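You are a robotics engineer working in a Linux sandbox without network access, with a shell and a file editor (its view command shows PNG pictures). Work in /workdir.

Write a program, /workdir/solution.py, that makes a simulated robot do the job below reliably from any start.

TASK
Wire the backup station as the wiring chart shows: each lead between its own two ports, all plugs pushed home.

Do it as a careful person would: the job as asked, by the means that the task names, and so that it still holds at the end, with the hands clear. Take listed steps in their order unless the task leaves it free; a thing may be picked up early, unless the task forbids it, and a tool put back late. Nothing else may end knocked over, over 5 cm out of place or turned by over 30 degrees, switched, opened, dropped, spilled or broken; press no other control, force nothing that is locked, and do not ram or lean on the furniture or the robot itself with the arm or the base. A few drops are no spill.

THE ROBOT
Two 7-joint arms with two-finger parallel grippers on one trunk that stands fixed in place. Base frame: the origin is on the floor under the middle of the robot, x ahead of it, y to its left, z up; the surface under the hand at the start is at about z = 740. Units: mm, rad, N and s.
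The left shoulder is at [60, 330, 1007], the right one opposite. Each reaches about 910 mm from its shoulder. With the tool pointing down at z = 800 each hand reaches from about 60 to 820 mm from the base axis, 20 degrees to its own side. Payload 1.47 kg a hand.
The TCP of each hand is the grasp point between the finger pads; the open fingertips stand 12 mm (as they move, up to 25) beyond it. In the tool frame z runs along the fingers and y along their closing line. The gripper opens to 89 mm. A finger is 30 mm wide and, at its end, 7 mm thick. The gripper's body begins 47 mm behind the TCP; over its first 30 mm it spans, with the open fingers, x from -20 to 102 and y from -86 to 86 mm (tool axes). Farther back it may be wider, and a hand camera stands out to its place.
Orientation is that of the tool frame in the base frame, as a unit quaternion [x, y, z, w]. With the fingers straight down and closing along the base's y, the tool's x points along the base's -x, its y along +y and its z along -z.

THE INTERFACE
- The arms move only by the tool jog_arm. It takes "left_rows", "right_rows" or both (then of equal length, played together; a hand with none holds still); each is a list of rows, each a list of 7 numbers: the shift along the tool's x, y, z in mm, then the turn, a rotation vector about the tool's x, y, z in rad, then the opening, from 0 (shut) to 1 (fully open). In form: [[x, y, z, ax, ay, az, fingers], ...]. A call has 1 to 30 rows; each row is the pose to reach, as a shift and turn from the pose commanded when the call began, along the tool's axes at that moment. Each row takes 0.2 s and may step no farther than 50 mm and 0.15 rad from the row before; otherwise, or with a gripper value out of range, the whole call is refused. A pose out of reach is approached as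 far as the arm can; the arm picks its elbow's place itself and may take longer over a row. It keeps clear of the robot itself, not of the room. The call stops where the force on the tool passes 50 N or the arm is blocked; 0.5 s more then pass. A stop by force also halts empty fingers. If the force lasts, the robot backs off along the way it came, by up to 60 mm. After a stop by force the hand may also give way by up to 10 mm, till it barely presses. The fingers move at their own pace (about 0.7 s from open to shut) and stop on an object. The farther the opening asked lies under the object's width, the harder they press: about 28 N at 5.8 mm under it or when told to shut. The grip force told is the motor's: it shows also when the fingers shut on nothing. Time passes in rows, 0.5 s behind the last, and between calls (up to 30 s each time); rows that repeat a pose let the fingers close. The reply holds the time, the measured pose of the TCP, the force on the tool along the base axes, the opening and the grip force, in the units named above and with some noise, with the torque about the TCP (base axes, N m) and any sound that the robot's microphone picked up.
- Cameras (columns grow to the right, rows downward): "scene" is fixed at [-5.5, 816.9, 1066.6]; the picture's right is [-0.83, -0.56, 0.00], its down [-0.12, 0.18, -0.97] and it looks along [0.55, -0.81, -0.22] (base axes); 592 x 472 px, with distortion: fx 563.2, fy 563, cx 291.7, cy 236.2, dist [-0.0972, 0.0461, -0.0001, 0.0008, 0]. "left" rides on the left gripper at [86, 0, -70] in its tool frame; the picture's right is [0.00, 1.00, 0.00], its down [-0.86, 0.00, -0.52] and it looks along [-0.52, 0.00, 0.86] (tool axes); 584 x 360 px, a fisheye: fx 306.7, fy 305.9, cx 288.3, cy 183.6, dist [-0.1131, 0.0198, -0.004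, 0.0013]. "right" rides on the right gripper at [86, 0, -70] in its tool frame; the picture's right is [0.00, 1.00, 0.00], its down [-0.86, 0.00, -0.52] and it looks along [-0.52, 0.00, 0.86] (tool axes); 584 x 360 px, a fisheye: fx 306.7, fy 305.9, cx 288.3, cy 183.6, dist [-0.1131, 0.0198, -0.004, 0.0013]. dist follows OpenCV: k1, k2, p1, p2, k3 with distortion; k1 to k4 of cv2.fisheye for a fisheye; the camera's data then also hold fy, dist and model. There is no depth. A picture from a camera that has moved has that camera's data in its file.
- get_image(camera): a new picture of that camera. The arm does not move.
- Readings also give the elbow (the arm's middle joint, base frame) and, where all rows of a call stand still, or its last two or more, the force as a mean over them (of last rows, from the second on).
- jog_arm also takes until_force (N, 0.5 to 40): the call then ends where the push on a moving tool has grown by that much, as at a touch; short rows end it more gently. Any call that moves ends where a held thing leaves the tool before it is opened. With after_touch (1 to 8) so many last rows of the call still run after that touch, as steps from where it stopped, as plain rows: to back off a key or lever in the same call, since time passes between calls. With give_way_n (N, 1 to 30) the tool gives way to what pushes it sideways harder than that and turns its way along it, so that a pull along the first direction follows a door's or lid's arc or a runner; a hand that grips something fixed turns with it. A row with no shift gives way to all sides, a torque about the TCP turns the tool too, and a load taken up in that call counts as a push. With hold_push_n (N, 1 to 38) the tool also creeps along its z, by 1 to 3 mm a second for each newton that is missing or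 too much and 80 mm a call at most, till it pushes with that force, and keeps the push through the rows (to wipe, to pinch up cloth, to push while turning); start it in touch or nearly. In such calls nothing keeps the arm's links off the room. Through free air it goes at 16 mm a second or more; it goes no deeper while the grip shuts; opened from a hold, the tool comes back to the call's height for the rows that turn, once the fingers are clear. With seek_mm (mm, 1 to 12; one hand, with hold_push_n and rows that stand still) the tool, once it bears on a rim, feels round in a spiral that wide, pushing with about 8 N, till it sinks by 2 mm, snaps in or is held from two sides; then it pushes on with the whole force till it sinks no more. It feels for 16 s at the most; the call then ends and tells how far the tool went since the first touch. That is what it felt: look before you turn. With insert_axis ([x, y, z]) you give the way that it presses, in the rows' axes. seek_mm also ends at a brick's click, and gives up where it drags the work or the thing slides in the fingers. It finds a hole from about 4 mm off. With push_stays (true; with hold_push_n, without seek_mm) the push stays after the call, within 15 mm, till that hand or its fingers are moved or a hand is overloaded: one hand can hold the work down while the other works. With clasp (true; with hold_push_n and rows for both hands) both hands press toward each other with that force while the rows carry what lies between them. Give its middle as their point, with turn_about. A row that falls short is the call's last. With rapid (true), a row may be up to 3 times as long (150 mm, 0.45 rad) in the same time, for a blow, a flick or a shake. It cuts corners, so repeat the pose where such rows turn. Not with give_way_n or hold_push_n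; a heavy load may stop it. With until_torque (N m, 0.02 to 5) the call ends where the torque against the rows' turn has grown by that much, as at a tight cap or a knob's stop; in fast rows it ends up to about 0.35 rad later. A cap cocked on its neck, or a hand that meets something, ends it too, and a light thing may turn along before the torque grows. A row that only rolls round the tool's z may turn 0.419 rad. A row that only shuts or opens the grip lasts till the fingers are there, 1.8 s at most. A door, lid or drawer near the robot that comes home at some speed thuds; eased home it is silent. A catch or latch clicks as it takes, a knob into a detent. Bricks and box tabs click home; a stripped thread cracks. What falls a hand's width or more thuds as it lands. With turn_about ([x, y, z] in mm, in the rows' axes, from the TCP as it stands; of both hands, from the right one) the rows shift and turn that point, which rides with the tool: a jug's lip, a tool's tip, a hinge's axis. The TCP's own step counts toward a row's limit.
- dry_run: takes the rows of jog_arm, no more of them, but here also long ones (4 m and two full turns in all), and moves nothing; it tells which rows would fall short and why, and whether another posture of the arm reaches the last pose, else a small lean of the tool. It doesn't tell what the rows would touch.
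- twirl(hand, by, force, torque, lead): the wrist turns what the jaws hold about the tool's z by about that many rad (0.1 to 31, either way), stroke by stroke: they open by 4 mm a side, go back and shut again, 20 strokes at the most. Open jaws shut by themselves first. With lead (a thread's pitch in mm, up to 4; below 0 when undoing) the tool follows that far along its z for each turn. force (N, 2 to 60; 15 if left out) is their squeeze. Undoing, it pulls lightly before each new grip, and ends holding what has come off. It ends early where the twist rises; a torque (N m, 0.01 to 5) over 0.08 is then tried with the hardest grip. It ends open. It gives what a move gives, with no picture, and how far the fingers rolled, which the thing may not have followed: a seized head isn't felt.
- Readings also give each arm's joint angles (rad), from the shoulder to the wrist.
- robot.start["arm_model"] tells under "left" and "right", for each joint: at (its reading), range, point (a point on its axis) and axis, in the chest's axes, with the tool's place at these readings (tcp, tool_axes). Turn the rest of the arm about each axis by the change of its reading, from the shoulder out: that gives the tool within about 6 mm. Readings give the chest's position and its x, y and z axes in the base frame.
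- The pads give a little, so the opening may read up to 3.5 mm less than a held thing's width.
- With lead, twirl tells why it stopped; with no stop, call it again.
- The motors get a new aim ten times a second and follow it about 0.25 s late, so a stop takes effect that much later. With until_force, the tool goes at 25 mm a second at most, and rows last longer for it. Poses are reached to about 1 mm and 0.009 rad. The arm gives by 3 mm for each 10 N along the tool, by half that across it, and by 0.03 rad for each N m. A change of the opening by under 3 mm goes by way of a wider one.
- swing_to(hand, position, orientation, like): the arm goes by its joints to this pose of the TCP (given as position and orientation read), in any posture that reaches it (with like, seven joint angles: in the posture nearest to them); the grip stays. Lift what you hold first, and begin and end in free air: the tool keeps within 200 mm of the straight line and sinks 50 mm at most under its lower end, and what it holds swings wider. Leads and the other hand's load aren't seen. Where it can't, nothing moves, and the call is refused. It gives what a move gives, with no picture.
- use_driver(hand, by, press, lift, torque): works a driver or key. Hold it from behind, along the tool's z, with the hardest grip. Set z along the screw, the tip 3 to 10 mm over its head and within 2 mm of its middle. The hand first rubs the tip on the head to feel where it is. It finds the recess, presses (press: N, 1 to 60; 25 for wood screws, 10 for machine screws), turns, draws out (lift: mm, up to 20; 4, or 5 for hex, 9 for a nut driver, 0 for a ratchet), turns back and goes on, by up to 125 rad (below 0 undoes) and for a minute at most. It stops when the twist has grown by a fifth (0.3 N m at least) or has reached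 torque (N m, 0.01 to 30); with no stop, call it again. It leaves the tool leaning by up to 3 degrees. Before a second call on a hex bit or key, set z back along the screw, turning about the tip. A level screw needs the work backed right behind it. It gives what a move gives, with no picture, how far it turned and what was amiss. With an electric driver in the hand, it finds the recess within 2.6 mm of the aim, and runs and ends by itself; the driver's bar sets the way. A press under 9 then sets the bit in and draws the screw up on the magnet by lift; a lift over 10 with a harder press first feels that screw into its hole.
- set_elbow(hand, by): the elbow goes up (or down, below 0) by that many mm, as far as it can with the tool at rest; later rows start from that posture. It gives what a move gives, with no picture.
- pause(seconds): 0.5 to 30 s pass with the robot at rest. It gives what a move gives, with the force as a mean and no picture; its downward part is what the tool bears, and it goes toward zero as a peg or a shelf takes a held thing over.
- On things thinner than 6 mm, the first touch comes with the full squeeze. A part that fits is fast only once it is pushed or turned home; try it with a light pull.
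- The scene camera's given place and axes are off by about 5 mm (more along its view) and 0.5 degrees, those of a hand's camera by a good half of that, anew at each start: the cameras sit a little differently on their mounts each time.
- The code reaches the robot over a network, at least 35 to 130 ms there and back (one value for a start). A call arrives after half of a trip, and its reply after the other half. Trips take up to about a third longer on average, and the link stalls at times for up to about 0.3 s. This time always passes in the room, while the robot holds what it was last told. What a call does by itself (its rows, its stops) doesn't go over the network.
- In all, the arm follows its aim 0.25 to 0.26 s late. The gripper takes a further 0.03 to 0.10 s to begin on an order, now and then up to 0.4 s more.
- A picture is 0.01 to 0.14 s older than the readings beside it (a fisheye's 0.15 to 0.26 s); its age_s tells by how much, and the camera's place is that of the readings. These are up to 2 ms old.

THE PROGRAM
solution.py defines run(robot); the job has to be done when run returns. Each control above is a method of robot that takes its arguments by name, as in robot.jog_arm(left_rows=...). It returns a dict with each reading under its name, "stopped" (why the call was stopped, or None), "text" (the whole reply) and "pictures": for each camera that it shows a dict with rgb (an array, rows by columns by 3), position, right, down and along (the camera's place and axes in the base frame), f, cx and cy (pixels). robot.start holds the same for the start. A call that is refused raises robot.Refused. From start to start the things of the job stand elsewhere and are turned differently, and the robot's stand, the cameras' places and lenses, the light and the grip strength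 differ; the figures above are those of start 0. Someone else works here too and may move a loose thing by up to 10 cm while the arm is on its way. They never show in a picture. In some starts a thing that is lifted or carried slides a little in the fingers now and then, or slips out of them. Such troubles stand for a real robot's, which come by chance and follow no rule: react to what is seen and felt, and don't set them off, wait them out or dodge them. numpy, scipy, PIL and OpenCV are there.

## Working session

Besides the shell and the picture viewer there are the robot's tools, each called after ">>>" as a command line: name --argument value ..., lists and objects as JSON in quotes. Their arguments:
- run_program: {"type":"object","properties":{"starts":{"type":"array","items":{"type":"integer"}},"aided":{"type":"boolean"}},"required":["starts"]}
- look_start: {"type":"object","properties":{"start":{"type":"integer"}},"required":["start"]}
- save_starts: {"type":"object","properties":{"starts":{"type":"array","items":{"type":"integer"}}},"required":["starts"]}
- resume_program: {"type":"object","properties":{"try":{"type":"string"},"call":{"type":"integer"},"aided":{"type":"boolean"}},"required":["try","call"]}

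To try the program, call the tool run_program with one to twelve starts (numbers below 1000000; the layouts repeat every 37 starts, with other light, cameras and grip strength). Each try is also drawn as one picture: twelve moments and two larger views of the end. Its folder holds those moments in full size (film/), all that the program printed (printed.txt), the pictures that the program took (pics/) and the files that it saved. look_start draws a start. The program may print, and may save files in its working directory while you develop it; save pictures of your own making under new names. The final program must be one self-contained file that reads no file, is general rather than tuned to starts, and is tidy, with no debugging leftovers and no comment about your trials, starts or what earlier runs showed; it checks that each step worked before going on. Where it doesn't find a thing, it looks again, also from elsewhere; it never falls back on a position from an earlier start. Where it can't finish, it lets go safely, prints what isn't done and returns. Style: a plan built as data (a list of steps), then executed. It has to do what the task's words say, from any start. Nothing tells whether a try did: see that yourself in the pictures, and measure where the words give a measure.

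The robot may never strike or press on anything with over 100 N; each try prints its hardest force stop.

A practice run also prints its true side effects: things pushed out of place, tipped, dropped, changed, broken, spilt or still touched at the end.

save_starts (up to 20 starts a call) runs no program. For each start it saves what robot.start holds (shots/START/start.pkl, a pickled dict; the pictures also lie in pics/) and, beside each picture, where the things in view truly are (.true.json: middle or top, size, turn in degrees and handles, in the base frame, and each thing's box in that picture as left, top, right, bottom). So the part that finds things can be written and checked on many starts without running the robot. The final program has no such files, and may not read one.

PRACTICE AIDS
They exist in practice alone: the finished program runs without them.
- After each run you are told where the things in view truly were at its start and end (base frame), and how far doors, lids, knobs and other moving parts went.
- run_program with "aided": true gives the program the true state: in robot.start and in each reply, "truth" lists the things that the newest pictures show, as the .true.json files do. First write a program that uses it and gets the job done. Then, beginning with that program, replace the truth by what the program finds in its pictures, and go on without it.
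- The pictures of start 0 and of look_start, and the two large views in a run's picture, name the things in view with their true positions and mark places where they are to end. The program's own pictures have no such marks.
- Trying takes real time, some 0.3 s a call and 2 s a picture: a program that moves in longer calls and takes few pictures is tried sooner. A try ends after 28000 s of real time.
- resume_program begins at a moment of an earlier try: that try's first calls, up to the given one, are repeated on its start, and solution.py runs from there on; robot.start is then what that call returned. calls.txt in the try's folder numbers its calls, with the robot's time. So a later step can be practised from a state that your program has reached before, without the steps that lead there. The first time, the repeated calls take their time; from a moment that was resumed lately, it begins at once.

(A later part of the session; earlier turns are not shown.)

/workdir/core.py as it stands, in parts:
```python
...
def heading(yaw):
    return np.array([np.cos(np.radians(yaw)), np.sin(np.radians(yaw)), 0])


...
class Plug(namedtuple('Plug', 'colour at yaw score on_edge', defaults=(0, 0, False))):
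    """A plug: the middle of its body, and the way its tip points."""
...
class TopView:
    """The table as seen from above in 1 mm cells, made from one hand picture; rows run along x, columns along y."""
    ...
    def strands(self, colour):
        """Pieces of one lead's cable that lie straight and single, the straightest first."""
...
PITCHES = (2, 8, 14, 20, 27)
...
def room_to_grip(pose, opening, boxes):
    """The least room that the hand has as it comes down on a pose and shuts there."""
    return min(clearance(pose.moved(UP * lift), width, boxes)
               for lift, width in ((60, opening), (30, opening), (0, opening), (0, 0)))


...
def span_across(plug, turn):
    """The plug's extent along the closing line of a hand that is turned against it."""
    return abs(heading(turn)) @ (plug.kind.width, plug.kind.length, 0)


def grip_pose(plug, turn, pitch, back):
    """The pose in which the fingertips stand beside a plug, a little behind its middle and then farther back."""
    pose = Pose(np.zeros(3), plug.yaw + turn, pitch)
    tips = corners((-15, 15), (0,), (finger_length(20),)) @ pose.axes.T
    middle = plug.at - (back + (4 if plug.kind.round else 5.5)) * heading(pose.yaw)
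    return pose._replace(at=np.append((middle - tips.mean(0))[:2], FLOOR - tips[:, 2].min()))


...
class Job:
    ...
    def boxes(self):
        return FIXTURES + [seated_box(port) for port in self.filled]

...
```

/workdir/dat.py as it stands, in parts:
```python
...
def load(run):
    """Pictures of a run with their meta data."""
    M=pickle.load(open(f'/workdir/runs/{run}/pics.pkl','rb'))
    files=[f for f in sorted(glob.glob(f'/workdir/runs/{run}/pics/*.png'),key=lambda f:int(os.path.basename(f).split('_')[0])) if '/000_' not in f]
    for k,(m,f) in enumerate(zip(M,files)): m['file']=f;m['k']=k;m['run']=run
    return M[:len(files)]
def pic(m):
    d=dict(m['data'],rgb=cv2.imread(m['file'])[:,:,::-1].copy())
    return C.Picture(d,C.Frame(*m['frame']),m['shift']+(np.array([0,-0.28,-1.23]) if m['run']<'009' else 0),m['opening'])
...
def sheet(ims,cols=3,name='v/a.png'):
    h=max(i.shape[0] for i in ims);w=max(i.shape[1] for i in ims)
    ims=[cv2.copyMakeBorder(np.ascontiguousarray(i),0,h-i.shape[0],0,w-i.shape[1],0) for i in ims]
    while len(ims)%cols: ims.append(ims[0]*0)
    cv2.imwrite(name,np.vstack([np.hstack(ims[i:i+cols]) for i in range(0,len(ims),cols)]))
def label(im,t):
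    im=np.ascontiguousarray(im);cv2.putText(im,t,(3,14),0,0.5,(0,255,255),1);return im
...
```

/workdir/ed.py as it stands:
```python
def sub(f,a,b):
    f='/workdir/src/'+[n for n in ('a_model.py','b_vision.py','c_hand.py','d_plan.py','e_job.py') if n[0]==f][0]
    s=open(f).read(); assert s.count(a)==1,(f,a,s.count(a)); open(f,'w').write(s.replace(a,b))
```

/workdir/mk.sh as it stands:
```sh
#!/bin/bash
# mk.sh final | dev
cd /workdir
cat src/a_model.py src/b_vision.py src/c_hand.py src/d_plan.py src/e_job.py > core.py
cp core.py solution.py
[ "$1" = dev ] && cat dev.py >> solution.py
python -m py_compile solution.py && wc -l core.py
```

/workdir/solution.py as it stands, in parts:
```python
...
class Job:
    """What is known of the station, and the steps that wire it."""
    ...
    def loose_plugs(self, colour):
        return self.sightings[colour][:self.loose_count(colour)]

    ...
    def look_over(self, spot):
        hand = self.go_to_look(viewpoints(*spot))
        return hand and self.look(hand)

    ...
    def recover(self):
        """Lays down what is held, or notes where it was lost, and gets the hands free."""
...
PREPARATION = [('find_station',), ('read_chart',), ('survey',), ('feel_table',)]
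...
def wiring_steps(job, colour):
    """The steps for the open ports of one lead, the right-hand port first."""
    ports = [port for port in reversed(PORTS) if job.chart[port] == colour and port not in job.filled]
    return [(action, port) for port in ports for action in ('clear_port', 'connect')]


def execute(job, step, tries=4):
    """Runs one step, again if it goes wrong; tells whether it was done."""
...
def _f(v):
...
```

```bash
cd /workdir && sed -n 290,540p src/e_job.py; cat dev.py
```

```text
            view, plug = self.look_closely(plug, self.choose_grip(plug, port))
            if plug.distance(expected) < 40 and abs(wrap(plug.yaw - expected.yaw)) < 30:
                break
        grip = self.choose_grip(plug, port, view)
        return grip if self.grasp(plug, grip) else grip._replace(home=None)

    def tug(self, plug):
        """Draws a plug away from the devices by its cable."""
        view = self.look_over((-90, plug.at[1]))
        strands = [strand for strand in (view.strands(plug.colour) if view else ())
                   if -180 < strand.at[0] < FRONT_STRIP and strand.distance(plug) > 50]
        if not strands:
            raise Setback(f'the {plug.colour} cable lies nowhere free')
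        strand = min(strands, key=lambda strand: self.varied(strand.distance(plug) / 3) - 60 * strand.score
                     + 30 * any(in_front_of(port, strand) for port in self.filled))
        grip = self.choose_grip(strand, None, view, turns=(0, 180))
        self.grasp(strand, grip._replace(shift=0))
        away = (strand.at - plug.at) * (1, 1, 0) - (30, 0, 0)
        grip.hand.move(grip.hand.aim.moved(UP * 4 + 80 * away / np.linalg.norm(away)), step=3, until_force=4)
        self.let_go()
        self.sightings[plug.colour] = [plug._replace(at=plug.at + away / 2, score=0.3)]

    # -------- moving the held plug

    def carry(self, goal):
        hand = self.load[0]
        width = hand.width
        hand.go(hand.aim.at_height(max(hand.aim.at[2], 80)), step=15)
        if np.linalg.norm(hand.force) > 4.5:
            raise Setback('the plug is caught')
        if hand.width > EMPTY:
            self.travel(hand, goal, step=25)
        if hand.width < EMPTY or abs(hand.width - width) > 2.5:
            raise Setback('the plug has slipped')

    def let_go(self):
        hand, self.load = self.load[0], None
        hand.set_opening(max(hand.width + 11, 22))
        hand.go(hand.aim.drawn_back(38))

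    def hold_out(self, home):
        """Holds the plug out where the other hand reaches it; returns that hand's poses for turning its tip."""
        hand, plug, taken = self.load
        helper = self.other(hand)
        for _, held, poses in sorted(meetings(hand, helper, plug, taken, home), key=lambda way: self.varied(way[0]))[:24]:
            if not (hand.hindrance([hand.aim.at_height(160), held]) or helper.hindrance([poses[0].drawn_back(70), *poses])):
                self.carry(held)
                hand.settle()
                return [pose.moved(hand.pose.at - held.at) for pose in poses]
        raise Setback(f'the hands can not meet to turn the {plug.colour} plug')

    def turn_flat(self, home):
        """Has the other hand give a plug that is held on its edge a quarter turn between the opened fingers."""
        hand, plug, taken = self.load
        helper, (at_tip, *turning) = self.other(hand), self.hold_out(home)
        self.parked.discard(helper)
        helper.opening = 22
        try:
            helper.go(at_tip.drawn_back(70), at_tip)
            helper.settle()
            helper.set_opening(0)
            if helper.width > 2:
                hand.set_opening(plug.kind.width + 16)
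                helper.go(*turning)
        finally:
            hand.set_opening(0)
            helper.set_opening(plug.kind.width + 10)
            helper.move(helper.aim.drawn_back(70))
            self.park(helper)
        if abs(hand.width - plug.kind.width) > 2:
            raise Setback(f'the {plug.colour} plug was not turned flat')
        self.load = hand, plug._replace(at=plug.at + UP * plug.rise, on_edge=False), taken

    def draw_out(self, port):
        """Drags the held plug along the table, away from the devices, which also pushes its neighbours on."""
        hand, plug, _ = self.load
        places = [plug._replace(at=np.array([x, *plug.at[1:]]), yaw=plug.yaw + 12) for x in (-82, -97, -112, -127)]
        laid = min((laid for laid in places if not any(in_front_of(other, laid) for other in PORTS)),
                   key=lambda laid: min(direct_cost(self.hands, laid, port, self.boxes), 200) - laid.at[0] / 3)
        hand.go(hand.aim.moved(UP * 3.5))
        goal = hand.aim.moved(laid.at - plug.at)
        if hand.move(goal.moved([-16, 0, 0]), step=5, until_force=12):
            hand.go(goal, step=10)
        self.let_go()
        self.sightings[plug.colour].insert(0, laid._replace(score=0.8))

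    def put_down(self, port=None):
        """Lays the held plug on a bare spot from which it can go to a port."""
        hand, plug, taken = self.load
        near = plug.at if port is None else np.array([plug.at[0], (3 * plug.at[1] + port.y) / 4, 0])
        options = []
        for rank, spot in enumerate(self.free_spots(near)[:60]):
            for yaw, strangeness in ((plug.yaw, 0), (wrap(plug.yaw) / 2, 8), (0, 16)):
                laid = plug._replace(at=spot + UP * plug.kind.height / 2, yaw=yaw, score=0.8)
                poses = [pose for pose in hand.windings(pose_to_bring(plug, taken, laid))
                         if abs(pose.yaw - hand.aim.yaw) < 200 and clearance(pose, hand.width + 11, self.boxes) > 5]
                onward = direct_cost(self.hands, laid, port, self.boxes) if poses else np.inf
                options += [(onward + strangeness + hand.effort(pose) + 2 * rank, hand, (laid, pose))
                            for pose in poses if onward < np.inf]
            if sum(cost < 40 for cost, _, _ in options) >= 4:
                break
        _, choice = self.cheapest(options, lambda h, choice: route(h.aim, choice[1], h.opening, self.boxes))
        if not choice:
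            raise Setback(f'there is no place to lay the {plug.colour} plug')
        laid, pose = choice
        self.carry(pose.moved(UP * 12))
        self.lower(hand, pose)
        self.let_go()
        self.sightings[plug.colour].insert(0, laid)

    def insert(self, port, grip):
        hand, plug, taken = self.load
        home = pose_to_bring(plug, taken, seated(plug.colour, port), grip.home.roll)._replace(yaw=grip.home.yaw)
        self.carry(home.moved([-42, 0, 0]))
        nearby = [(abs(other.y - port.y), off) for other, off in open_ports(hand.picture()).items()]
        home = home.moved([0, min(nearby + [(130, 0)])[1], 0])
        for seek in (5, 9):
            hand.go(home.moved([-plug.kind.tip - 7, 0, 0]))
            hand.settle()
            hand.jog([hand.aim] * 5, hold_push_n=20, seek_mm=seek, insert_axis=hand.aim.axes[0].tolist())
            hand.aim = hand.pose
            if self.rig.heard('snap'):
                self.filled[port] = grip
                self.let_go()
                return
            hand.go(hand.aim.moved([-16, 0, 0]), step=5)
            if hand.width < plug.kind.width - 3:
                break
        hand.go(hand.aim.moved([-25, 0, 0]))
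        raise Setback(f'the {plug.colour} plug did not go into {port.name}')

    # -------- the steps of wiring

    def reseat(self, port):
        """Pulls a plug out of its port, at which it pops only if it was home, and pushes it home anew."""
        self.rig.pops.pop()
        grip, plug = self.filled.pop(port), seated(self.chart[port], port)
        self.grasp(plug, grip._replace(pose=grip.home, opening=port.kind.width + 14, shift=0))
        grip.hand.go(grip.hand.aim.moved([-25, 0, 0]), step=3)
        self.insert(port, grip)

    def mend(self):
        """Finds out where plugs that were heard to pop have come loose, trying the nearest ports first."""
        for port in sorted(self.filled, key=lambda port: sum(abs(at[1] - port.y) for at in self.rig.pops)):
            if self.rig.pops:
                self.look_over((-90, port.y))
            if self.rig.pops and port in self.filled:
                self.reseat(port)
        self.rig.pops.clear()

    def clear_port(self, port):
        """Draws out the plugs that would be hard to take under a plug in that port."""
        for colour in LEADS:
            plugs = [plug for plug in self.loose_plugs(colour) if plug.score > 0.4 and in_front_of(port, plug)]
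            for plug in plugs[colour == self.chart[port]:]:
                self.take(plug, None)
                self.draw_out(None)

    def connect(self, port):
        """Brings a loose plug of the chart's colour to a port, by way of a better place if need be."""
        for tries in range(self.setbacks, self.setbacks + 4):
            self.mend()
            plug = self.search(port)
            if plug.at[0] > FRONT_STRIP and (tries == 2 or not grips(self.hands, plug, None, self.boxes)):
                self.tug(plug)
            elif (grip := self.take(plug, port)).home:
                if self.load[1].on_edge:
                    self.turn_flat(grip.home)
                self.insert(port, grip)
                return
            elif self.load[1].at[0] > FRONT_STRIP:
                self.draw_out(port)
            else:
                self.put_down(port)
        raise Setback(f'no grip takes the {self.chart[port]} plug to {port.name}')

    def recover(self):
        """Lays down what is held, or notes where it was lost, and gets the hands free."""
        if self.load:
            self.load[0].set_opening(0)
        if self.load and self.load[0].width > EMPTY:
            try:
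                self.put_down()
            except Setback as setback:
                print(f'while laying a plug down: {setback}')
        if self.load:
            hand, plug, _ = self.load
            if hand.width > EMPTY:
                hand.move(hand.aim.at_height(28), step=4, until_force=6)
            self.sightings[plug.colour] = [Plug(plug.colour, np.append(hand.aim.at[:2], plug.kind.height / 2), score=0.3)]
            self.let_go()
        for hand in self.hands:
            if hand.aim.at[2] < 95:
                hand.move(hand.aim.at_height(95))
            if hand.wound_up and hand not in self.parked:
                self.free_shoulder(hand)

    def withdraw(self):
        for hand in self.hands:
            self.park(hand)


# ---------------------------------------------------------------- the plan

PREPARATION = [('find_station',), ('read_chart',), ('survey',), ('feel_table',)]
CHECKS = [('mend',), ('check_ports',)]
ROUNDS = 3


def wiring_steps(job, colour):
    """The steps for the open ports of one lead, the right-hand port first."""
    ports = [port for port in reversed(PORTS) if job.chart[port] == colour and port not in job.filled]
    return [(action, port) for port in ports for action in ('clear_port', 'connect')]


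def execute(job, step, tries=4):
    """Runs one step, again if it goes wrong; tells whether it was done."""
    action, *ports = step
    for job.setbacks in range(tries):
        try:
            getattr(job, action)(*ports)
            return True
        except Setback as setback:
            print(f'{action}: {setback}')
        try:
            job.recover()
        except Setback as setback:
            print(f'recover: {setback}')
        if ports and ports[0] in job.filled:
            return True
    return False


def run(robot):
    job = Job(robot)
    if not all(execute(job, step) for step in PREPARATION):
        print('Not done: nothing is wired.')
        return
    for _ in range(ROUNDS):
        waiting = list(filter(job.loose_count, LEADS))
        while waiting:
            colour = next_lead(job.chart, {colour: job.loose_plugs(colour) for colour in waiting})
            waiting.remove(colour)
            for step in wiring_steps(job, colour) + ([] if waiting else CHECKS):
                execute(job, step)
    execute(job, ('withdraw',))
    for port in PORTS:
        if port not in job.filled:
            print(f'Not done: the {job.chart[port]} lead is not in {port.name}.')
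    print(f'{len(job.filled)} of {len(PORTS)} plugs are home.')


# ================================================================ development logging (not part of the final program)
import pickle as _pk, inspect as _ins, sys as _sys, traceback as _tb
_LOG = open('log.txt', 'w'); _PICS = []; _JOB = [None]
def _log(*a):
    print(*a, file=_LOG); _LOG.flush()
def _things(r):
    T = r.get('truth')
    return (T['things'] if isinstance(T, dict) else T) or []
def _f(v):
    if isinstance(v, Plug): return f'{v.colour}@{v.at[:2].round(1)}/{v.yaw:.0f}/s{v.score:.2f}'+'E'*v.on_edge
    if isinstance(v, Port): return v.name
    if isinstance(v, Hand): return v.name
    if isinstance(v, Pose): return f'{v.at.round(1)}y{v.yaw:.0f}p{v.pitch:.0f}r{v.roll:.0f}'
    if isinstance(v, Grip): return f'Grip({v.hand.name} {_f(v.pose)} turn{v.turn} home={_f(v.home)} o{v.opening:.0f}) {v.shift}'
    if isinstance(v, TopView): return 'view'
    if isinstance(v, tuple): return '(' + ','.join(_f(x) for x in v) + ')'
    if isinstance(v, list): return "list"
    if isinstance(v, np.ndarray): return str(v.round(1)) if v.ndim == 1 else "array"
    if isinstance(v, float): return f'{v:.1f}'
    return str(v)[:80]
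_N = [0]
_call0 = Rig.call
def _call(self, control, **k):
    r = _call0(self, control, **k); _N[0] += 1
    if control == 'dry_run':
        if 'short' in r['text']: _log(f'      #{_N[0]} dry', r['text'][:170])
    elif control != 'get_image':
        h = k.get('hand') or ('left' if 'left_rows' in k else 'right'); H = [x for x in _JOB[0].hands if x.name == h][0]
        extra = [l[:170] for l in r['text'].split('\n') if not l.startswith(('left_', 'right_', 'chest', 'clock')) and 'joints allow' not in l]
        _log(f"      #{_N[0]} t{r['clock']} {h[0]} {_f(H.pose)} F{H.force.round(0)} w{H.width} ez{r[h+'_elbow'][2]:.0f} q7 {','.join(f'{q:.1f}' for q in r[h+'_joint angles'])}", {a: b for a, b in k.items() if 'rows' not in a and a != 'insert_axis'} or '', *extra)
    return r
Rig.call = _call
_pic0 = Hand.picture
def _picture(self):
    p = _pic0(self); J = _JOB[0]
    p.things = _things(self.rig.reply); p.frame = self.rig.frame
    stack = [f.function for f in _ins.stack()[1:12] if not f.function.startswith('_') and f.function != 'wrapped']
    _PICS.append(dict(n=_N[0], hand=self.name, stack=stack, things=p.things, frame=(self.rig.frame.origin, self.rig.frame.yaw), shift=self.mount_shift,
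                      opening=self.width, filled=[q.name for q in J.filled], load=J.load and (tuple(J.load[1]), tuple(J.load[2])), target=_T[0] and tuple(_T[0]),
                      data={a: b for a, b in self.rig.reply['pictures'][self.name].items() if a != 'rgb'}))
    _pk.dump(_PICS, open('pics.pkl', 'wb')); _log(f'      #{_N[0]} PIC {len(_PICS)-1}', stack[:2])
    return p
Hand.picture = _picture
_T = [None]
def _trace(name):
    f = getattr(Job, name)
    def wrapped(self, *a, **k):
        _JOB[0] = self
        if name == 'look_closely': _T[0] = a[0]
        _log(name, *[_f(x) for x in a])
        try: r = f(self, *a, **k)
        except Setback as e: _log('  !!', name, e); raise
        if r is not None: _log('  ->', name, _f(r))
        if name in ('survey', 'feel_table', 'find_station'): _log('  frame', self.rig.frame.origin.round(1), round(self.rig.frame.yaw, 2), {c: [_f(p) for p in v] for c, v in self.sightings.items()} if name == 'survey' else '')
        return r
    setattr(Job, name, wrapped)
for _n in 'find_station read_chart survey feel_table connect search choose_grip look_closely grasp hold_out tug reseat turn_flat free_shoulder touch_table draw_out put_down insert recover withdraw check_ports'.split():
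    if hasattr(Job, _n): _trace(_n)
```

```bash
cd /workdir && cat t2.py; cat ed.py; cat dat.py; cat st.py; cat lg.py; ls runs | tail -30; nproc
```

```text
import core as C, numpy as np, pickle, time
from geo import start
class Rb:
    Refused=Exception
    def __init__(s,i): s.start=start(i)
L=pickle.load(open('lay.pkl','rb'))
CH={'red':(8,5),'black':(9,7),'white':(6,4),'yellow':(2,1),'blue':(3,0)}
chart={C.PORTS[k]:c for c,ks in CH.items() for k in ks}
J=C.Job(Rb(0))
for i in range(37):
    J.rig.frame=C.Frame((*L[i]['o'],740),L[i]['yaw']);out=[];t=time.time()
    for h in J.hands: h.aim=C.Pose(np.zeros(3))
    S={col:sorted([C.Plug(c,np.r_[p[:2],5.5]-1.7*C.heading(y),y) for c,p,y in L[i]['plugs'] if c==col],key=lambda p:-p.at[0]) for col in CH}
    for col,ports in CH.items():
        for p,k in zip(S[col],ports):
            port=C.PORTS[k]
            det=50+min(C.direct_cost(J.hands,p._replace(at=np.array([-150,port.y,5.5]),yaw=0),port,C.FIXTURES),100)
            g=sorted([(c+det*(not g.home),g) for c,g in C.grips(J.hands,p,port,C.FIXTURES)],key=lambda o:o[0])
            if not g: out.append('NONE');continue
            c,g=g[0]
            out.append(g.hand.name[0]+(f"{g.pose.pitch}{'w' if abs(g.pose.yaw)>180 else ''}{'r%d'%g.home.roll if g.home.roll else ''}" if g.home else f'[{g.turn}]')+(f'*{c-det*(not g.home):.0f}' if c-det*(not g.home)>30 else ''))
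    print(i,C.next_lead(chart,S),' '.join(out))
print(time.time()-t)
def sub(f,a,b):
    f='/workdir/src/'+[n for n in ('a_model.py','b_vision.py','c_hand.py','d_plan.py','e_job.py') if n[0]==f][0]
    s=open(f).read(); assert s.count(a)==1,(f,a,s.count(a)); open(f,'w').write(s.replace(a,b))
import core as C, numpy as np, pickle, glob, cv2, os, json
np.set_printoptions(precision=1,suppress=True,linewidth=170)
def load(run):
    """Pictures of a run with their meta data."""
    M=pickle.load(open(f'/workdir/runs/{run}/pics.pkl','rb'))
    files=[f for f in sorted(glob.glob(f'/workdir/runs/{run}/pics/*.png'),key=lambda f:int(os.path.basename(f).split('_')[0])) if '/000_' not in f]
    for k,(m,f) in enumerate(zip(M,files)): m['file']=f;m['k']=k;m['run']=run
    return M[:len(files)]
def pic(m):
    d=dict(m['data'],rgb=cv2.imread(m['file'])[:,:,::-1].copy())
    return C.Picture(d,C.Frame(*m['frame']),m['shift']+(np.array([0,-0.28,-1.23]) if m['run']<'009' else 0),m['opening'])
def boxes(m): return C.FIXTURES+[C.seated_box(p) for p in C.PORTS if p.name in m['filled']]
def truth(m):
    F=C.Frame(*m['frame'])
    return [(t['name'].split()[0],F.point(t['centre']),C.wrap(t['yaw']+90-F.yaw),t) for t in m['things'] if 'plug' in t['name']]
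def sheet(ims,cols=3,name='v/a.png'):
    h=max(i.shape[0] for i in ims);w=max(i.shape[1] for i in ims)
    ims=[cv2.copyMakeBorder(np.ascontiguousarray(i),0,h-i.shape[0],0,w-i.shape[1],0) for i in ims]
    while len(ims)%cols: ims.append(ims[0]*0)
    cv2.imwrite(name,np.vstack([np.hstack(ims[i:i+cols]) for i in range(0,len(ims),cols)]))
def label(im,t):
    im=np.ascontiguousarray(im);cv2.putText(im,t,(3,14),0,0.5,(0,255,255),1);return im
if __name__=='__main__':
    import sys
    ims=[]
    for a in sys.argv[1:]:
        run,ks=a.split(':');M=load(run)
        for k in ks.split(','): ims.append(label(cv2.imread(M[int(k)]['file']),f"{run[4:]} {k} {M[int(k)]['stack'][0]}"))
    sheet(ims)
import re,glob,sys
# one line per grasp: kind, result
for f in sorted(glob.glob(f'runs/{sys.argv[1]}*/log.txt')):
    L=[l for l in open(f).read().split('\n')]
    out=[]
    for i,l in enumerate(L):
        if l.startswith('grasp'):
            m=re.match(r'grasp (\w+)@\[\s*(\S+?)\.?\s+(\S+?)\.?\s*\]/(\S+)/s\S+?(E?) Grip\((\w)\w+ .*?\]y(\S+?)p(\S+?)r(\S+) turn(\S+) home=(\S)',l)
            j=i+1
            while j<len(L) and L[j].startswith('      '): j+=1
            nxt=L[j]
            tag=(m[1][0] if m[1]!='black' else 'k')+m[5]+('' if m[10]=='0' else f'[{m[10]}]')+(f'r{m[9]}' if m[9] not in('0','-0') else '')+(f'x{m[2]}' if m[10]!='0' or m[9] not in('0','-0') else '')
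            if nxt.startswith('insert'):
                k=j+1
                while k<len(L) and L[k].startswith('      '): k+=1
                n=sum('seek_mm' in x for x in L[j:k])
                tag+=('!ins' if '!!' in L[k] else '+'*n)
            elif '!!' in nxt: tag+='!'+(re.search(r'reads (\S+)',nxt)[1] if 'reads' in nxt else nxt.split()[3])
            else: tag+=':'+nxt[:4]
            out.append(tag)
    print(f[5:].split('/')[0],' '.join(out[:34]))
import sys,re
# lg.py run pattern before after : compact log excerpts
L=[l.rstrip() for l in open(f'runs/{sys.argv[1]}/log.txt') if ' dry ' not in l]
def short(l):
    l=re.sub(r'stopped in row (\d+) \(\w+ hand\): ',r'STOP\1 ',l);l=re.sub(r'; the commanded.*','',l);l=l.replace('the force on the tool changed by as much as was asked','force').replace("{'until_force': 4}",'G').replace('it sank and bears again, or is held from two sides','sank').replace("'hold_push_n': 20, 'seek_mm': ",'seek')
    l=re.sub(r'the \w+ tool went since the first touch','went',l);l=re.sub(r' +',' ',l);l=re.sub(r' ez\d+ q7 \S+','',l) if len(sys.argv)<6 else l
    return l[:230]
b,a=int(sys.argv[3]),int(sys.argv[4]);last=-1
for i,l in enumerate(L):
    if re.search(sys.argv[2],l):
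        if max(i-b,last+1)>last+1 and (a or b): print('...')
        for j in range(max(i-b,last+1),min(len(L),i+a+1)): print(short(L[j]));last=j
009_start0
009_start13
009_start16
009_start4
010_start12
010_start13
010_start15
010_start16
010_start19
010_start20
010_start21
010_start24
010_start26
010_start33
010_start4
010_start7
011_start7
012_start12
013_start1
013_start11
013_start13
013_start21
013_start23
013_start24
013_start25
013_start30
013_start31
013_start35
013_start5
013_start7
2
```

```bash
cd /workdir && time python t2.py
```

```text
0 black r8w l8 r8w l14 l14 l8 l8 l8 l8 l8
1 black r8w l8 r8w r14w l[-90] l8 l8 l8 l[-90] l8
2 red l[-90] l8 r8w l14 l[-90] l8 l8 l8 l8 l8
3 black r8w l8 r8w r14 l27*59 l8 l8 l8 l8 l8
4 black l[-90] l2 r8w r14w l[-90] l8 l8 l8 l8 l8
5 red r8w l8 r8w l14 l14 l8 l8 l8 l[180] l2
6 black r[-90] r8w r8w r14w l[-90] l8 l8 l8 l2 l8
7 black r8w r8w r8w r14w l[-90] l8 l8 l8 l[-90] l8
8 black r8w l8 r8w r14w l[-90] l8 l8 l8 l8 l8
9 black l14 l8 r8w l14 l[-90] l2 l8 l8 l2 l8
10 red l[-90] l8 r8w l14 l[-90] l8 l[-90] l8 l8 l8
11 black r8w l8 r8w l14 l[-90] l8 l8 l8 l[180] l[-90]
12 red l14r-15 l8 l20r-30*56 l14 l14 l8 l8 l8 l[-90] l8
13 red r[-90] r8w r8w r14w NONE r8w l8 l8 l8 l8
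14 red r8w r8w r8w r14w l[-90] l8 l8 l8 l8 l8
15 black l[-90] l8 r8w l14 l[-90] l8 l8 l8 l8 l8
16 black l[-90] l8 l[-90] l14 l14 l8 l8 l8 l8 l8
17 red l[-90] l8 r8 l14 l14 l8 l8 l8 l8 l8
18 red r8w l8 r8w l14 l14 l8 l8 l8 l[-90] l8
19 black r8w r8w r8w r14w l[-90] l8 l8 l8 l8 l8
20 red r8w l8 r8w l14 l[-90] l8 l8 l8 l[-90] l8
21 black r8w r8w l[-90] r14w l[-90] l8 l8 l8 l[-90] l8
22 black r8w r8w r8w r14w l[-90] l8 l8 l8 l[-90] l8
23 red l[-90] l2 r8w r14w l14 l8 l8 l8 l[180] l[-90]
24 red r[-90] r8w r8w r14w l[-90] r8w l8 l8 l[180] l[180]
25 red r14w r8w r8w r14w l[-90] l8 l8 l8 l[180] l8
26 red l[-90] l2 r8w r14w NONE l2 l8 l8 l[-90] l8
27 red l[-90] l2 r8 l14 l14 l8 l8 l8 l8 l8
28 black r8w l8 r8w l14 l[-90] l8 l8 l8 l8 l8
29 red r[-90] r8w r8w r14w l[-90] l8 l8 l8 l8 l8
30 black r8w l8 r8w r14w l[-90] l2 l8 l8 l[180] l8
31 red r[-90] r8w r8w r14w r14w l8 l8 l8 l[180] l[-90]
32 black r8w l2 r8w r14w r20*41 l8 l8 l8 l2 l8
33 red l[-90] l8 r8w l14 l[-90] l8 l8 l8 l14 l8
34 black r8w l2 r8 r14 l[-90] l8 l8 l8 l2 l8
35 red r8w l8 r8w r14w l[-90] l8 l8 l8 l[180] l8
36 black l[-90] r8w r8w r14w r14w r8 l8 l8 l[-90] l8
5.403741121292114
real	2m43.637s
user	2m41.386s
sys	0m0.306s
```

```bash
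cd /workdir && cat > t16.py <<'E'
import core as C, numpy as np, pickle, itertools
L=pickle.load(open('lay.pkl','rb'))
for i in range(37):
    S=sorted([C.Plug(c,np.r_[p[:2],5.5]-1.7*C.heading(y),y) for c,p,y in L[i]['plugs']],key=lambda p:-p.at[0])
    for p in S:
        if p.at[0]<-50: continue
        R=[]
        for turn,pitch,back in itertools.product(C.TURNS,C.PITCHES,(0,3)):
            if back and turn%180==0: continue
            pose,op=C.grip_pose(p,turn,pitch,back),C.span_across(p,turn)+10
            R.append((round(C.room_to_grip(pose,op,C.FIXTURES),1),turn,pitch,back))
        R.sort(reverse=True)
        if R[0][0]<9: print(i,p.colour,p.at.round(0),round(p.yaw),R[:5])
E
python t16.py
```

```text
13 white [-11.  12.   6.] 82 [(np.float64(2.6), -90, 27, 3), (np.float64(1.8), -90, 20, 3), (np.float64(1.2), -90, 14, 3), (np.float64(-0.3), -90, 27, 0), (np.float64(-0.3), -90, 8, 3)]
15 white [-14.  34.   6.] 87 [(np.float64(8.2), -90, 27, 3), (np.float64(7.4), -90, 20, 3), (np.float64(6.8), -90, 14, 3), (np.float64(6.4), -90, 8, 3), (np.float64(5.2), -90, 27, 0)]
26 white [-10.  40.   6.] 96 [(np.float64(2.5), -90, 27, 3), (np.float64(1.7), -90, 20, 3), (np.float64(1.1), -90, 14, 3), (np.float64(0.7), -90, 8, 3), (np.float64(-0.5), -90, 27, 0)]
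```

```bash
cd /workdir && python st.py 013; python st.py 010; grep -n "grasp white" runs/013_start13/log.txt runs/010_start26/log.txt runs/010_start13/log.txt
```

```text
013_start1 k+ k+ r+ r+ w[-90]x-37:draw w+ w+ y+ y+ b[-90]x-48:draw b+ b+
013_start11 k+ k+ r+ w[-90]x-43:draw w+ w+ y+ y+ b[180]x24:draw b+ b+ r+
013_start13 r[-90]x-43:draw r+ w[-90]x-27:draw r+ k!ins k!finger k!ins k++ k!ins k!2.3 w+ w+ y+ y!ins y+ b+ b+
013_start21 k[-90]x-47:draw k+ k+ r[-90]x-74:put_ r+ r+ w!finger w!finger w!finger w+ w+ y+ y+ b[-90]x-5:draw b+ b+
013_start23 r[-90]x-44:draw r+ r+ k+ k+ w+ w+ y+ y++ b[-90]x-35:draw b+ b[-90]x-21:draw b[-90]x-86:put_ b++
013_start24 r[-90]x-29:draw r+ w[-90]x-29:draw r+ k+ k+ w+ w+ y+ y+ b[180]x63:draw b+ bE:turn
013_start25 r+ r+ k+ k+ w+ w+ y+ y+ b+ b+
013_start30 k+ k+ r+ r+ w[-90]x-48:draw w+ w+ y+ y+ b+ b+
013_start31 r[-90]x-59:draw r+ r+ k+ k+ w+ w+ y+ y+ b[180]x39:draw b+ b+
013_start35 r+ w[-90]x-25:draw r+ k+ k+ w+ w+ y+ y+ b[180]x-47:draw b+ b+
013_start5 r+ r+ k+ k+ w+ w+ y+ y++ b[180]x0:draw b+ b+
013_start7 k+ k+ r+ r+ w[-90]x-41!0.0 w+ w[90]x-33:draw w+ y+ y+ b!3.0 b+ b+ yE!left y!left y!33.6 y!fingers y!fingers y!fingers y!fingers y!fingers y!fingers y!2.5 y+
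010_start12 k+ k+ r+ r+ w+ w+ b[-90]x-52:draw b+ b+ y+ y+
010_start13 r[-90]x-43:draw r+ w[-90]x-31:draw r+ k+ k+ w:put_ w:put_ w:put_ w:put_ w:put_ w!ins w:put_ w!ins w+ y+ y!2.6 y+ b+ b+ w[180]x-39!finger w+
010_start15 k+ k+ r[-90]x-46:draw r+ w:draw w:draw r+ w+ w[-90]x-17:draw w+ y+ y+ b+ b+
010_start16 k[-90]x-47:draw k+ r[-90]x-37:draw k+ r+ r+ w+ w+ y+ y+ b+ b+
010_start19 k+ k+ r+ r+ w[-90]x-41:draw w+ w+ y!29.1 y!finger y+ y+ b+ b+
010_start20 r+ r+ k+ k+ w+ w+ y+ y+ b[-90]x-7:draw b+ b+
010_start21 k[-90]x-46:draw k+ k!ins k+ r[-90]x-73:put_ r+ r+ w+ w+ y+ y+ b[-90]x-4:draw b+ b[-90]x-39!finger bE[-90]x-41:draw bE:tip_ bE:tip_ bE:tip_ bE:tip_ bE:tip_ bE:tip_ bE:tip_ bE:tip_ bE:tip_ bE:tip_
010_start24 r[-90]x-29:draw r+ w[-90]x-43:draw w:draw r!ins r+ k+ k+ w[-90]x-29:draw w:put_ w:put_ w!ins w:put_ w:put_ w!14.7 w:put_ w!ins w!23.6 w+ y+ y+ b[180]x64:draw bE:tip_ bE[-90]x-77!finger b[-90]x-77:put_ bE:tip_ bE:tip_ bE:tip_ bE:tip_ bE:tip_ bE:tip_ w+ b[-90]x-94:put_ b!19.2
010_start26 k+ r[-90]x-57:draw k+ r+ r+ w+ w[90]x-22:draw w+ y+ b[-90]x-62:draw y+ b+ b+
010_start33 r+ r+ k+ k+ w[-90]x-58:draw w+ w+ y+ b:draw y+ b+ b+
010_start4 k+ r[-90]x-48:draw k+ r+ r+ w[-90]x-46:draw w+ w+ y+ y+ b+ b+
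010_start7 k!ins k+ k+ r+ r+ w[-90]x-42!0.0 w+ w[-90]x-43!0.1 w[-90]x-34!3.5 y!ins y!finger y+ y+ b[-90]x-56:draw b+ b+
runs/013_start13/log.txt:93:grasp white@[-27.  26.]/84/s0.53 Grip(right [-40.9  27.5  29.2]y-6p20r0 turn-90 home=None) 0
runs/013_start13/log.txt:378:grasp white@[-81.  23.]/82/s0.76 Grip(right [-82.6  11.6  28.5]y-278p14r0 turn0 home=[ -26.5 -140.    59. ]y-360p14r0) 0
runs/013_start13/log.txt:410:grasp white@[-128.   26.]/88/s0.75 Grip(right [-128.3   17.1   27.4]y-272p8r0 turn0 home=[-24.   29.   57.9]y-360p8r0) -10
runs/010_start26/log.txt:188:grasp white@[-70.  24.]/88/s0.66 Grip(left [-70.4  12.5  28.5]y88p14r0 turn0 home=[ -26.5 -140.    59. ]y0p14r0) 0
runs/010_start26/log.txt:224:grasp white@[-22.  15.]/-118/s0.39 Grip(left [-37.   23.   29.2]y-28p20r0 turn90 home=None) 0
runs/010_start26/log.txt:255:grasp white@[-79.  10.]/76/s0.70 Grip(left [-81.2   1.3  27.4]y76p8r0 turn0 home=[-24.   29.   57.9]y0p8r0) 0
runs/010_start13/log.txt:84:grasp white@[-31.  18.]/78/s0.68 Grip(right [-44.7  20.9  29.2]y-12p20r0 turn-90 home=None) 0
runs/010_start13/log.txt:219:grasp white@[-80.  14.]/78/s0.78 Grip(right [-81.3   7.8  26.1]y-282p2r0 turn0 home=None) 0
runs/010_start13/log.txt:266:grasp white@[-129.   29.]/76/s0.68 Grip(right [-131.2   20.3   27.4]y-284p8r0 turn0 home=None) -30
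runs/010_start13/log.txt:302:grasp white@[-190.    7.]/88/s0.78 Grip(right [-190.3   -1.9   27.4]y-272p8r0 turn0 home=None) 0
runs/010_start13/log.txt:336:grasp white@[-139.   -3.]/72/s0.76 Grip(right [-141.8  -11.5   27.4]y-288p8r0 turn0 home=None) 0
runs/010_start13/log.txt:371:grasp white@[-192.   -2.]/84/s0.81 Grip(right [-193.2  -13.4   28.5]y-276p14r0 turn0 home=None) 0
runs/010_start13/log.txt:399:grasp white@[-151.   -8.]/68/s0.75 Grip(right [-155.3  -18.7   28.5]y-292p14r0 turn0 home=[ -26.5 -140.    59. ]y-360p14r0) 0
runs/010_start13/log.txt:443:grasp white@[-208.   13.]/92/s0.76 Grip(right [-207.7    4.1   27.4]y-268p8r0 turn0 home=None) 0
runs/010_start13/log.txt:475:grasp white@[-150.   -9.]/66/s0.76 Grip(right [-153.6  -17.2   27.4]y-294p8r0 turn0 home=[ -24.  -140.    57.9]y-360p8r0) 0
runs/010_start13/log.txt:515:grasp white@[-205.    4.]/90/s0.74 Grip(left [-205.    -7.5   28.5]y90p14r0 turn0 home=[-26.5  29.   59. ]y0p14r0) 0
runs/010_start13/log.txt:705:grasp white@[-39. -45.]/-126/s0.44 Grip(right [-45.8 -54.3  28.5]y-306p14r0 turn180 home=None) 0
runs/010_start13/log.txt:731:grasp white@[-33. -56.]/34/s0.68 Grip(right [-46.9 -65.4  29.7]y34p27r0 turn0 home=[ -31.8 -140.    60.2]y0p27r0) 0
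```

```bash
cd /workdir && python - <<'E'
from ed import sub
sub('d',"itertools.product(turns, PITCHES, (0, 3))","itertools.product(turns, PITCHES, (0, 3, 6))")
E
./mk.sh dev; cat > t17.py <<'E'
import core as C, numpy as np, cv2, sys
from dat import *
ims=[]
for a in sys.argv[1:]:
    run,ks=a.split(':');M=load(run)
    for k in ks.split(','):
        m=M[int(k)];v=C.TopView(pic(m),boxes(m))
        im=np.clip(v.rgb,0,255).astype(np.uint8)[:,:,::-1]*v.valid[...,None].astype(np.uint8)
        S=2;im=cv2.resize(np.ascontiguousarray(im),None,fx=S,fy=S)
        for col,c in dict(red=(0,0,255),black=(255,0,255),white=(0,255,0),yellow=(0,128,255),blue=(255,255,0)).items():
            for s in v.strands(col):
                p=[((s.at+d*C.heading(s.yaw))[:2]-v.corner)[::-1]*S for d in (-6,6)]
                cv2.line(im,*[tuple(int(x) for x in q) for q in p],c,2)
        r,c=np.nonzero(v.valid);im=im[r.min()*S:r.max()*S,c.min()*S:c.max()*S]
        im=im[::-1,::-1];w=im.shape[1];im=im[:,max(0,w//2-450):w//2+450]
        ims.append(label(im,a))
sheet(ims,2)
E
python t17.py 013_start13:2,18 013_start7:42 013_start21:10
```

```text
1369 core.py
```

View /workdir/v/a.png

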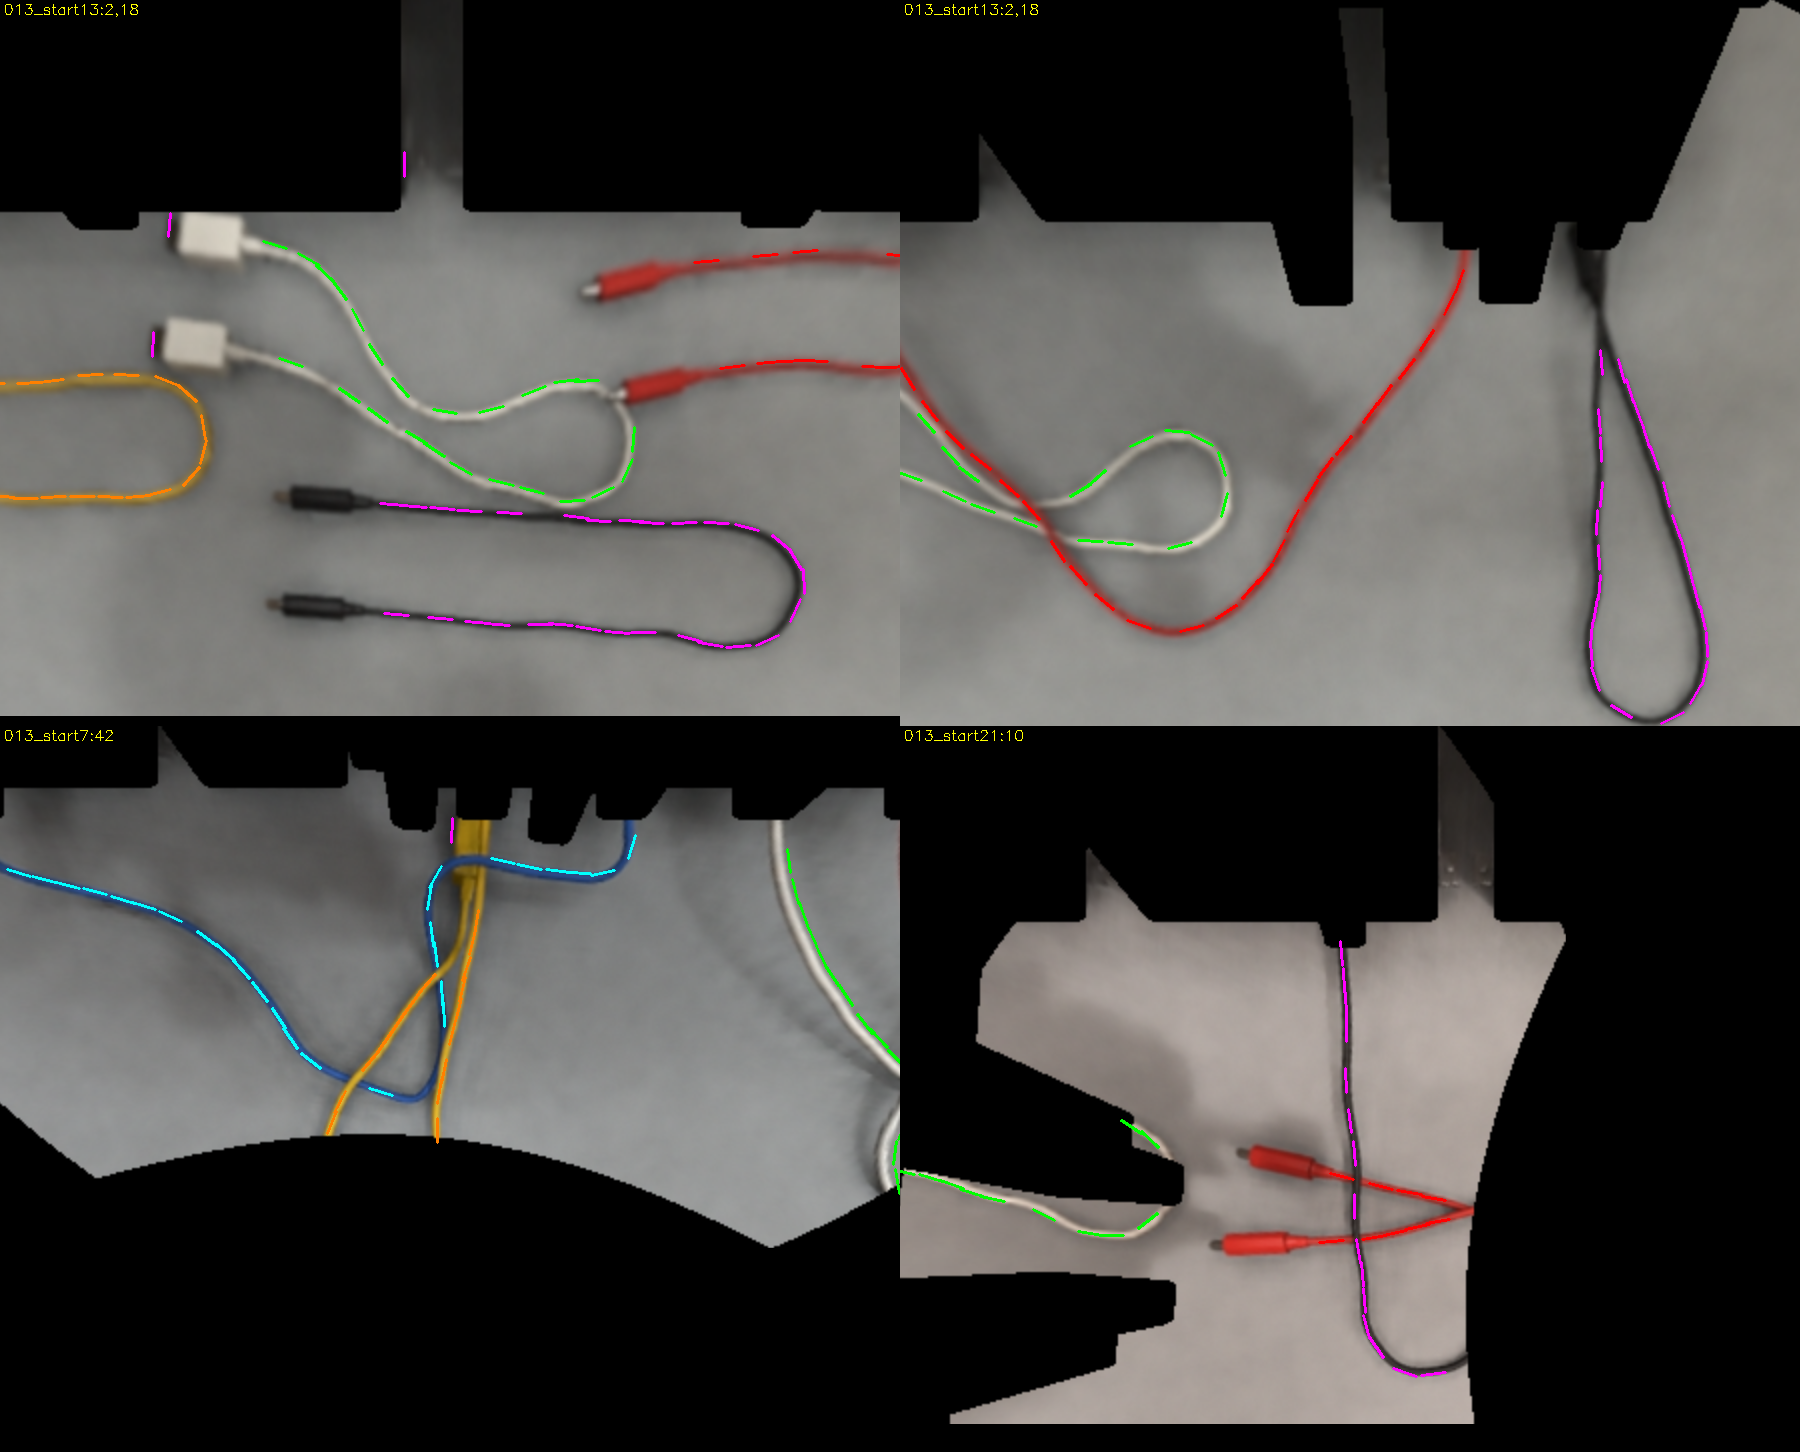

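```bash
cd /workdir && ./mk.sh dev && cat >> solution.py <<'E'

def run(robot):
    job = Job(robot)
    for step in PREPARATION: execute(job, step)
    def t(f,*a):
        try: f(*a)
        except Setback as e:
            print('EXP', f.__name__, e); job.recover()
    plug = max(job.loose_plugs('white'), key=lambda p: p.at[0])
    t(job.tug, plug)
    job.look_over((-90, plug.at[1]))
    print([_f(p) for p in job.sightings['white']], _f(plug))
    for step in wiring_steps(job, 'white'): execute(job, step)
    job.rig.pops.append(np.array([-100, 29., 30]))
    execute(job, ('mend',))
    print(job.rig.pops, [p.name for p in job.filled])
    execute(job, ('withdraw',))
E
```

```text
1369 core.py
```

>>> run_program --starts '[26]' --aided true

```text
start 26: the program ran to its end; ended at 327 s after 166 calls; force stops 1, the hardest at 50 N; side effects: none; picture: runs/014_start26/film.png
truly, at the start (base frame, mm): blue lead middle [495.0, 132.0, 742.0]; blue plug middle [438.0, 251.0, 745.0], turned 31.0 degrees; blue plug middle [485.0, 278.0, 745.0], turned 31.0 degrees; yellow lead middle [328.0, 158.0, 742.0]; yellow plug middle [310.0, 298.0, 745.0], turned -4.0 degrees; yellow plug middle [364.0, 295.0, 745.0], turned -4.0 degrees; white lead middle [503.0, -152.0, 742.0]; white plug middle [481.0, -19.0, 745.0], turned 6.0 degrees; white plug middle [535.0, -13.0, 745.0], turned 6.0 degrees; red lead middle [489.0, -339.0, 743.0]; red plug middle [439.0, -211.0, 746.0], turned 18.0 degrees; red plug middle [490.0, -194.0, 746.0], turned 19.0 degrees; black lead middle [400.0, -196.0, 742.0]; black plug middle [387.0, -54.0, 746.0], turned -6.0 degrees; black plug middle [441.0, -60.0, 746.0], turned -6.0 degrees
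truly, at the end (base frame, mm): blue lead middle [495.0, 132.0, 742.0]; blue plug middle [438.0, 251.0, 745.0], turned 31.0 degrees; blue plug middle [485.0, 278.0, 745.0], turned 31.0 degrees; yellow lead middle [328.0, 158.0, 742.0]; yellow plug middle [310.0, 298.0, 745.0], turned -4.0 degrees; yellow plug middle [364.0, 295.0, 745.0], turned -4.0 degrees; white lead middle [485.0, -126.0, 748.0]; white plug middle [532.0, -21.0, 776.0], turned -90.0 degrees; white plug middle [534.0, -15.0, 745.0], turned 2.0 degrees; red lead middle [478.0, -336.0, 743.0]; red plug middle [408.0, -229.0, 750.0], turned 28.0 degrees; red plug middle [442.0, -186.0, 746.0], turned 24.0 degrees; black lead middle [389.0, -185.0, 742.0]; black plug middle [387.0, -54.0, 746.0], turned -6.0 degrees; black plug middle [422.0, -40.0, 746.0], turned -3.0 degrees
['white@[-96. -30.]/80/s0.70', 'white@[-15.  35.]/98/s0.37', 'white@[-118.  202.]/0/s0.34'] white@[-15.  37.]/98/s0.42
connect: the grip on the white plug reads 0.0 mm
connect: the grip on the white plug reads 32.3 mm
connect: the grip on the white plug reads 0.9 mm
connect: the white plug is not where it was seen
[] ['hub VIDEO']
```

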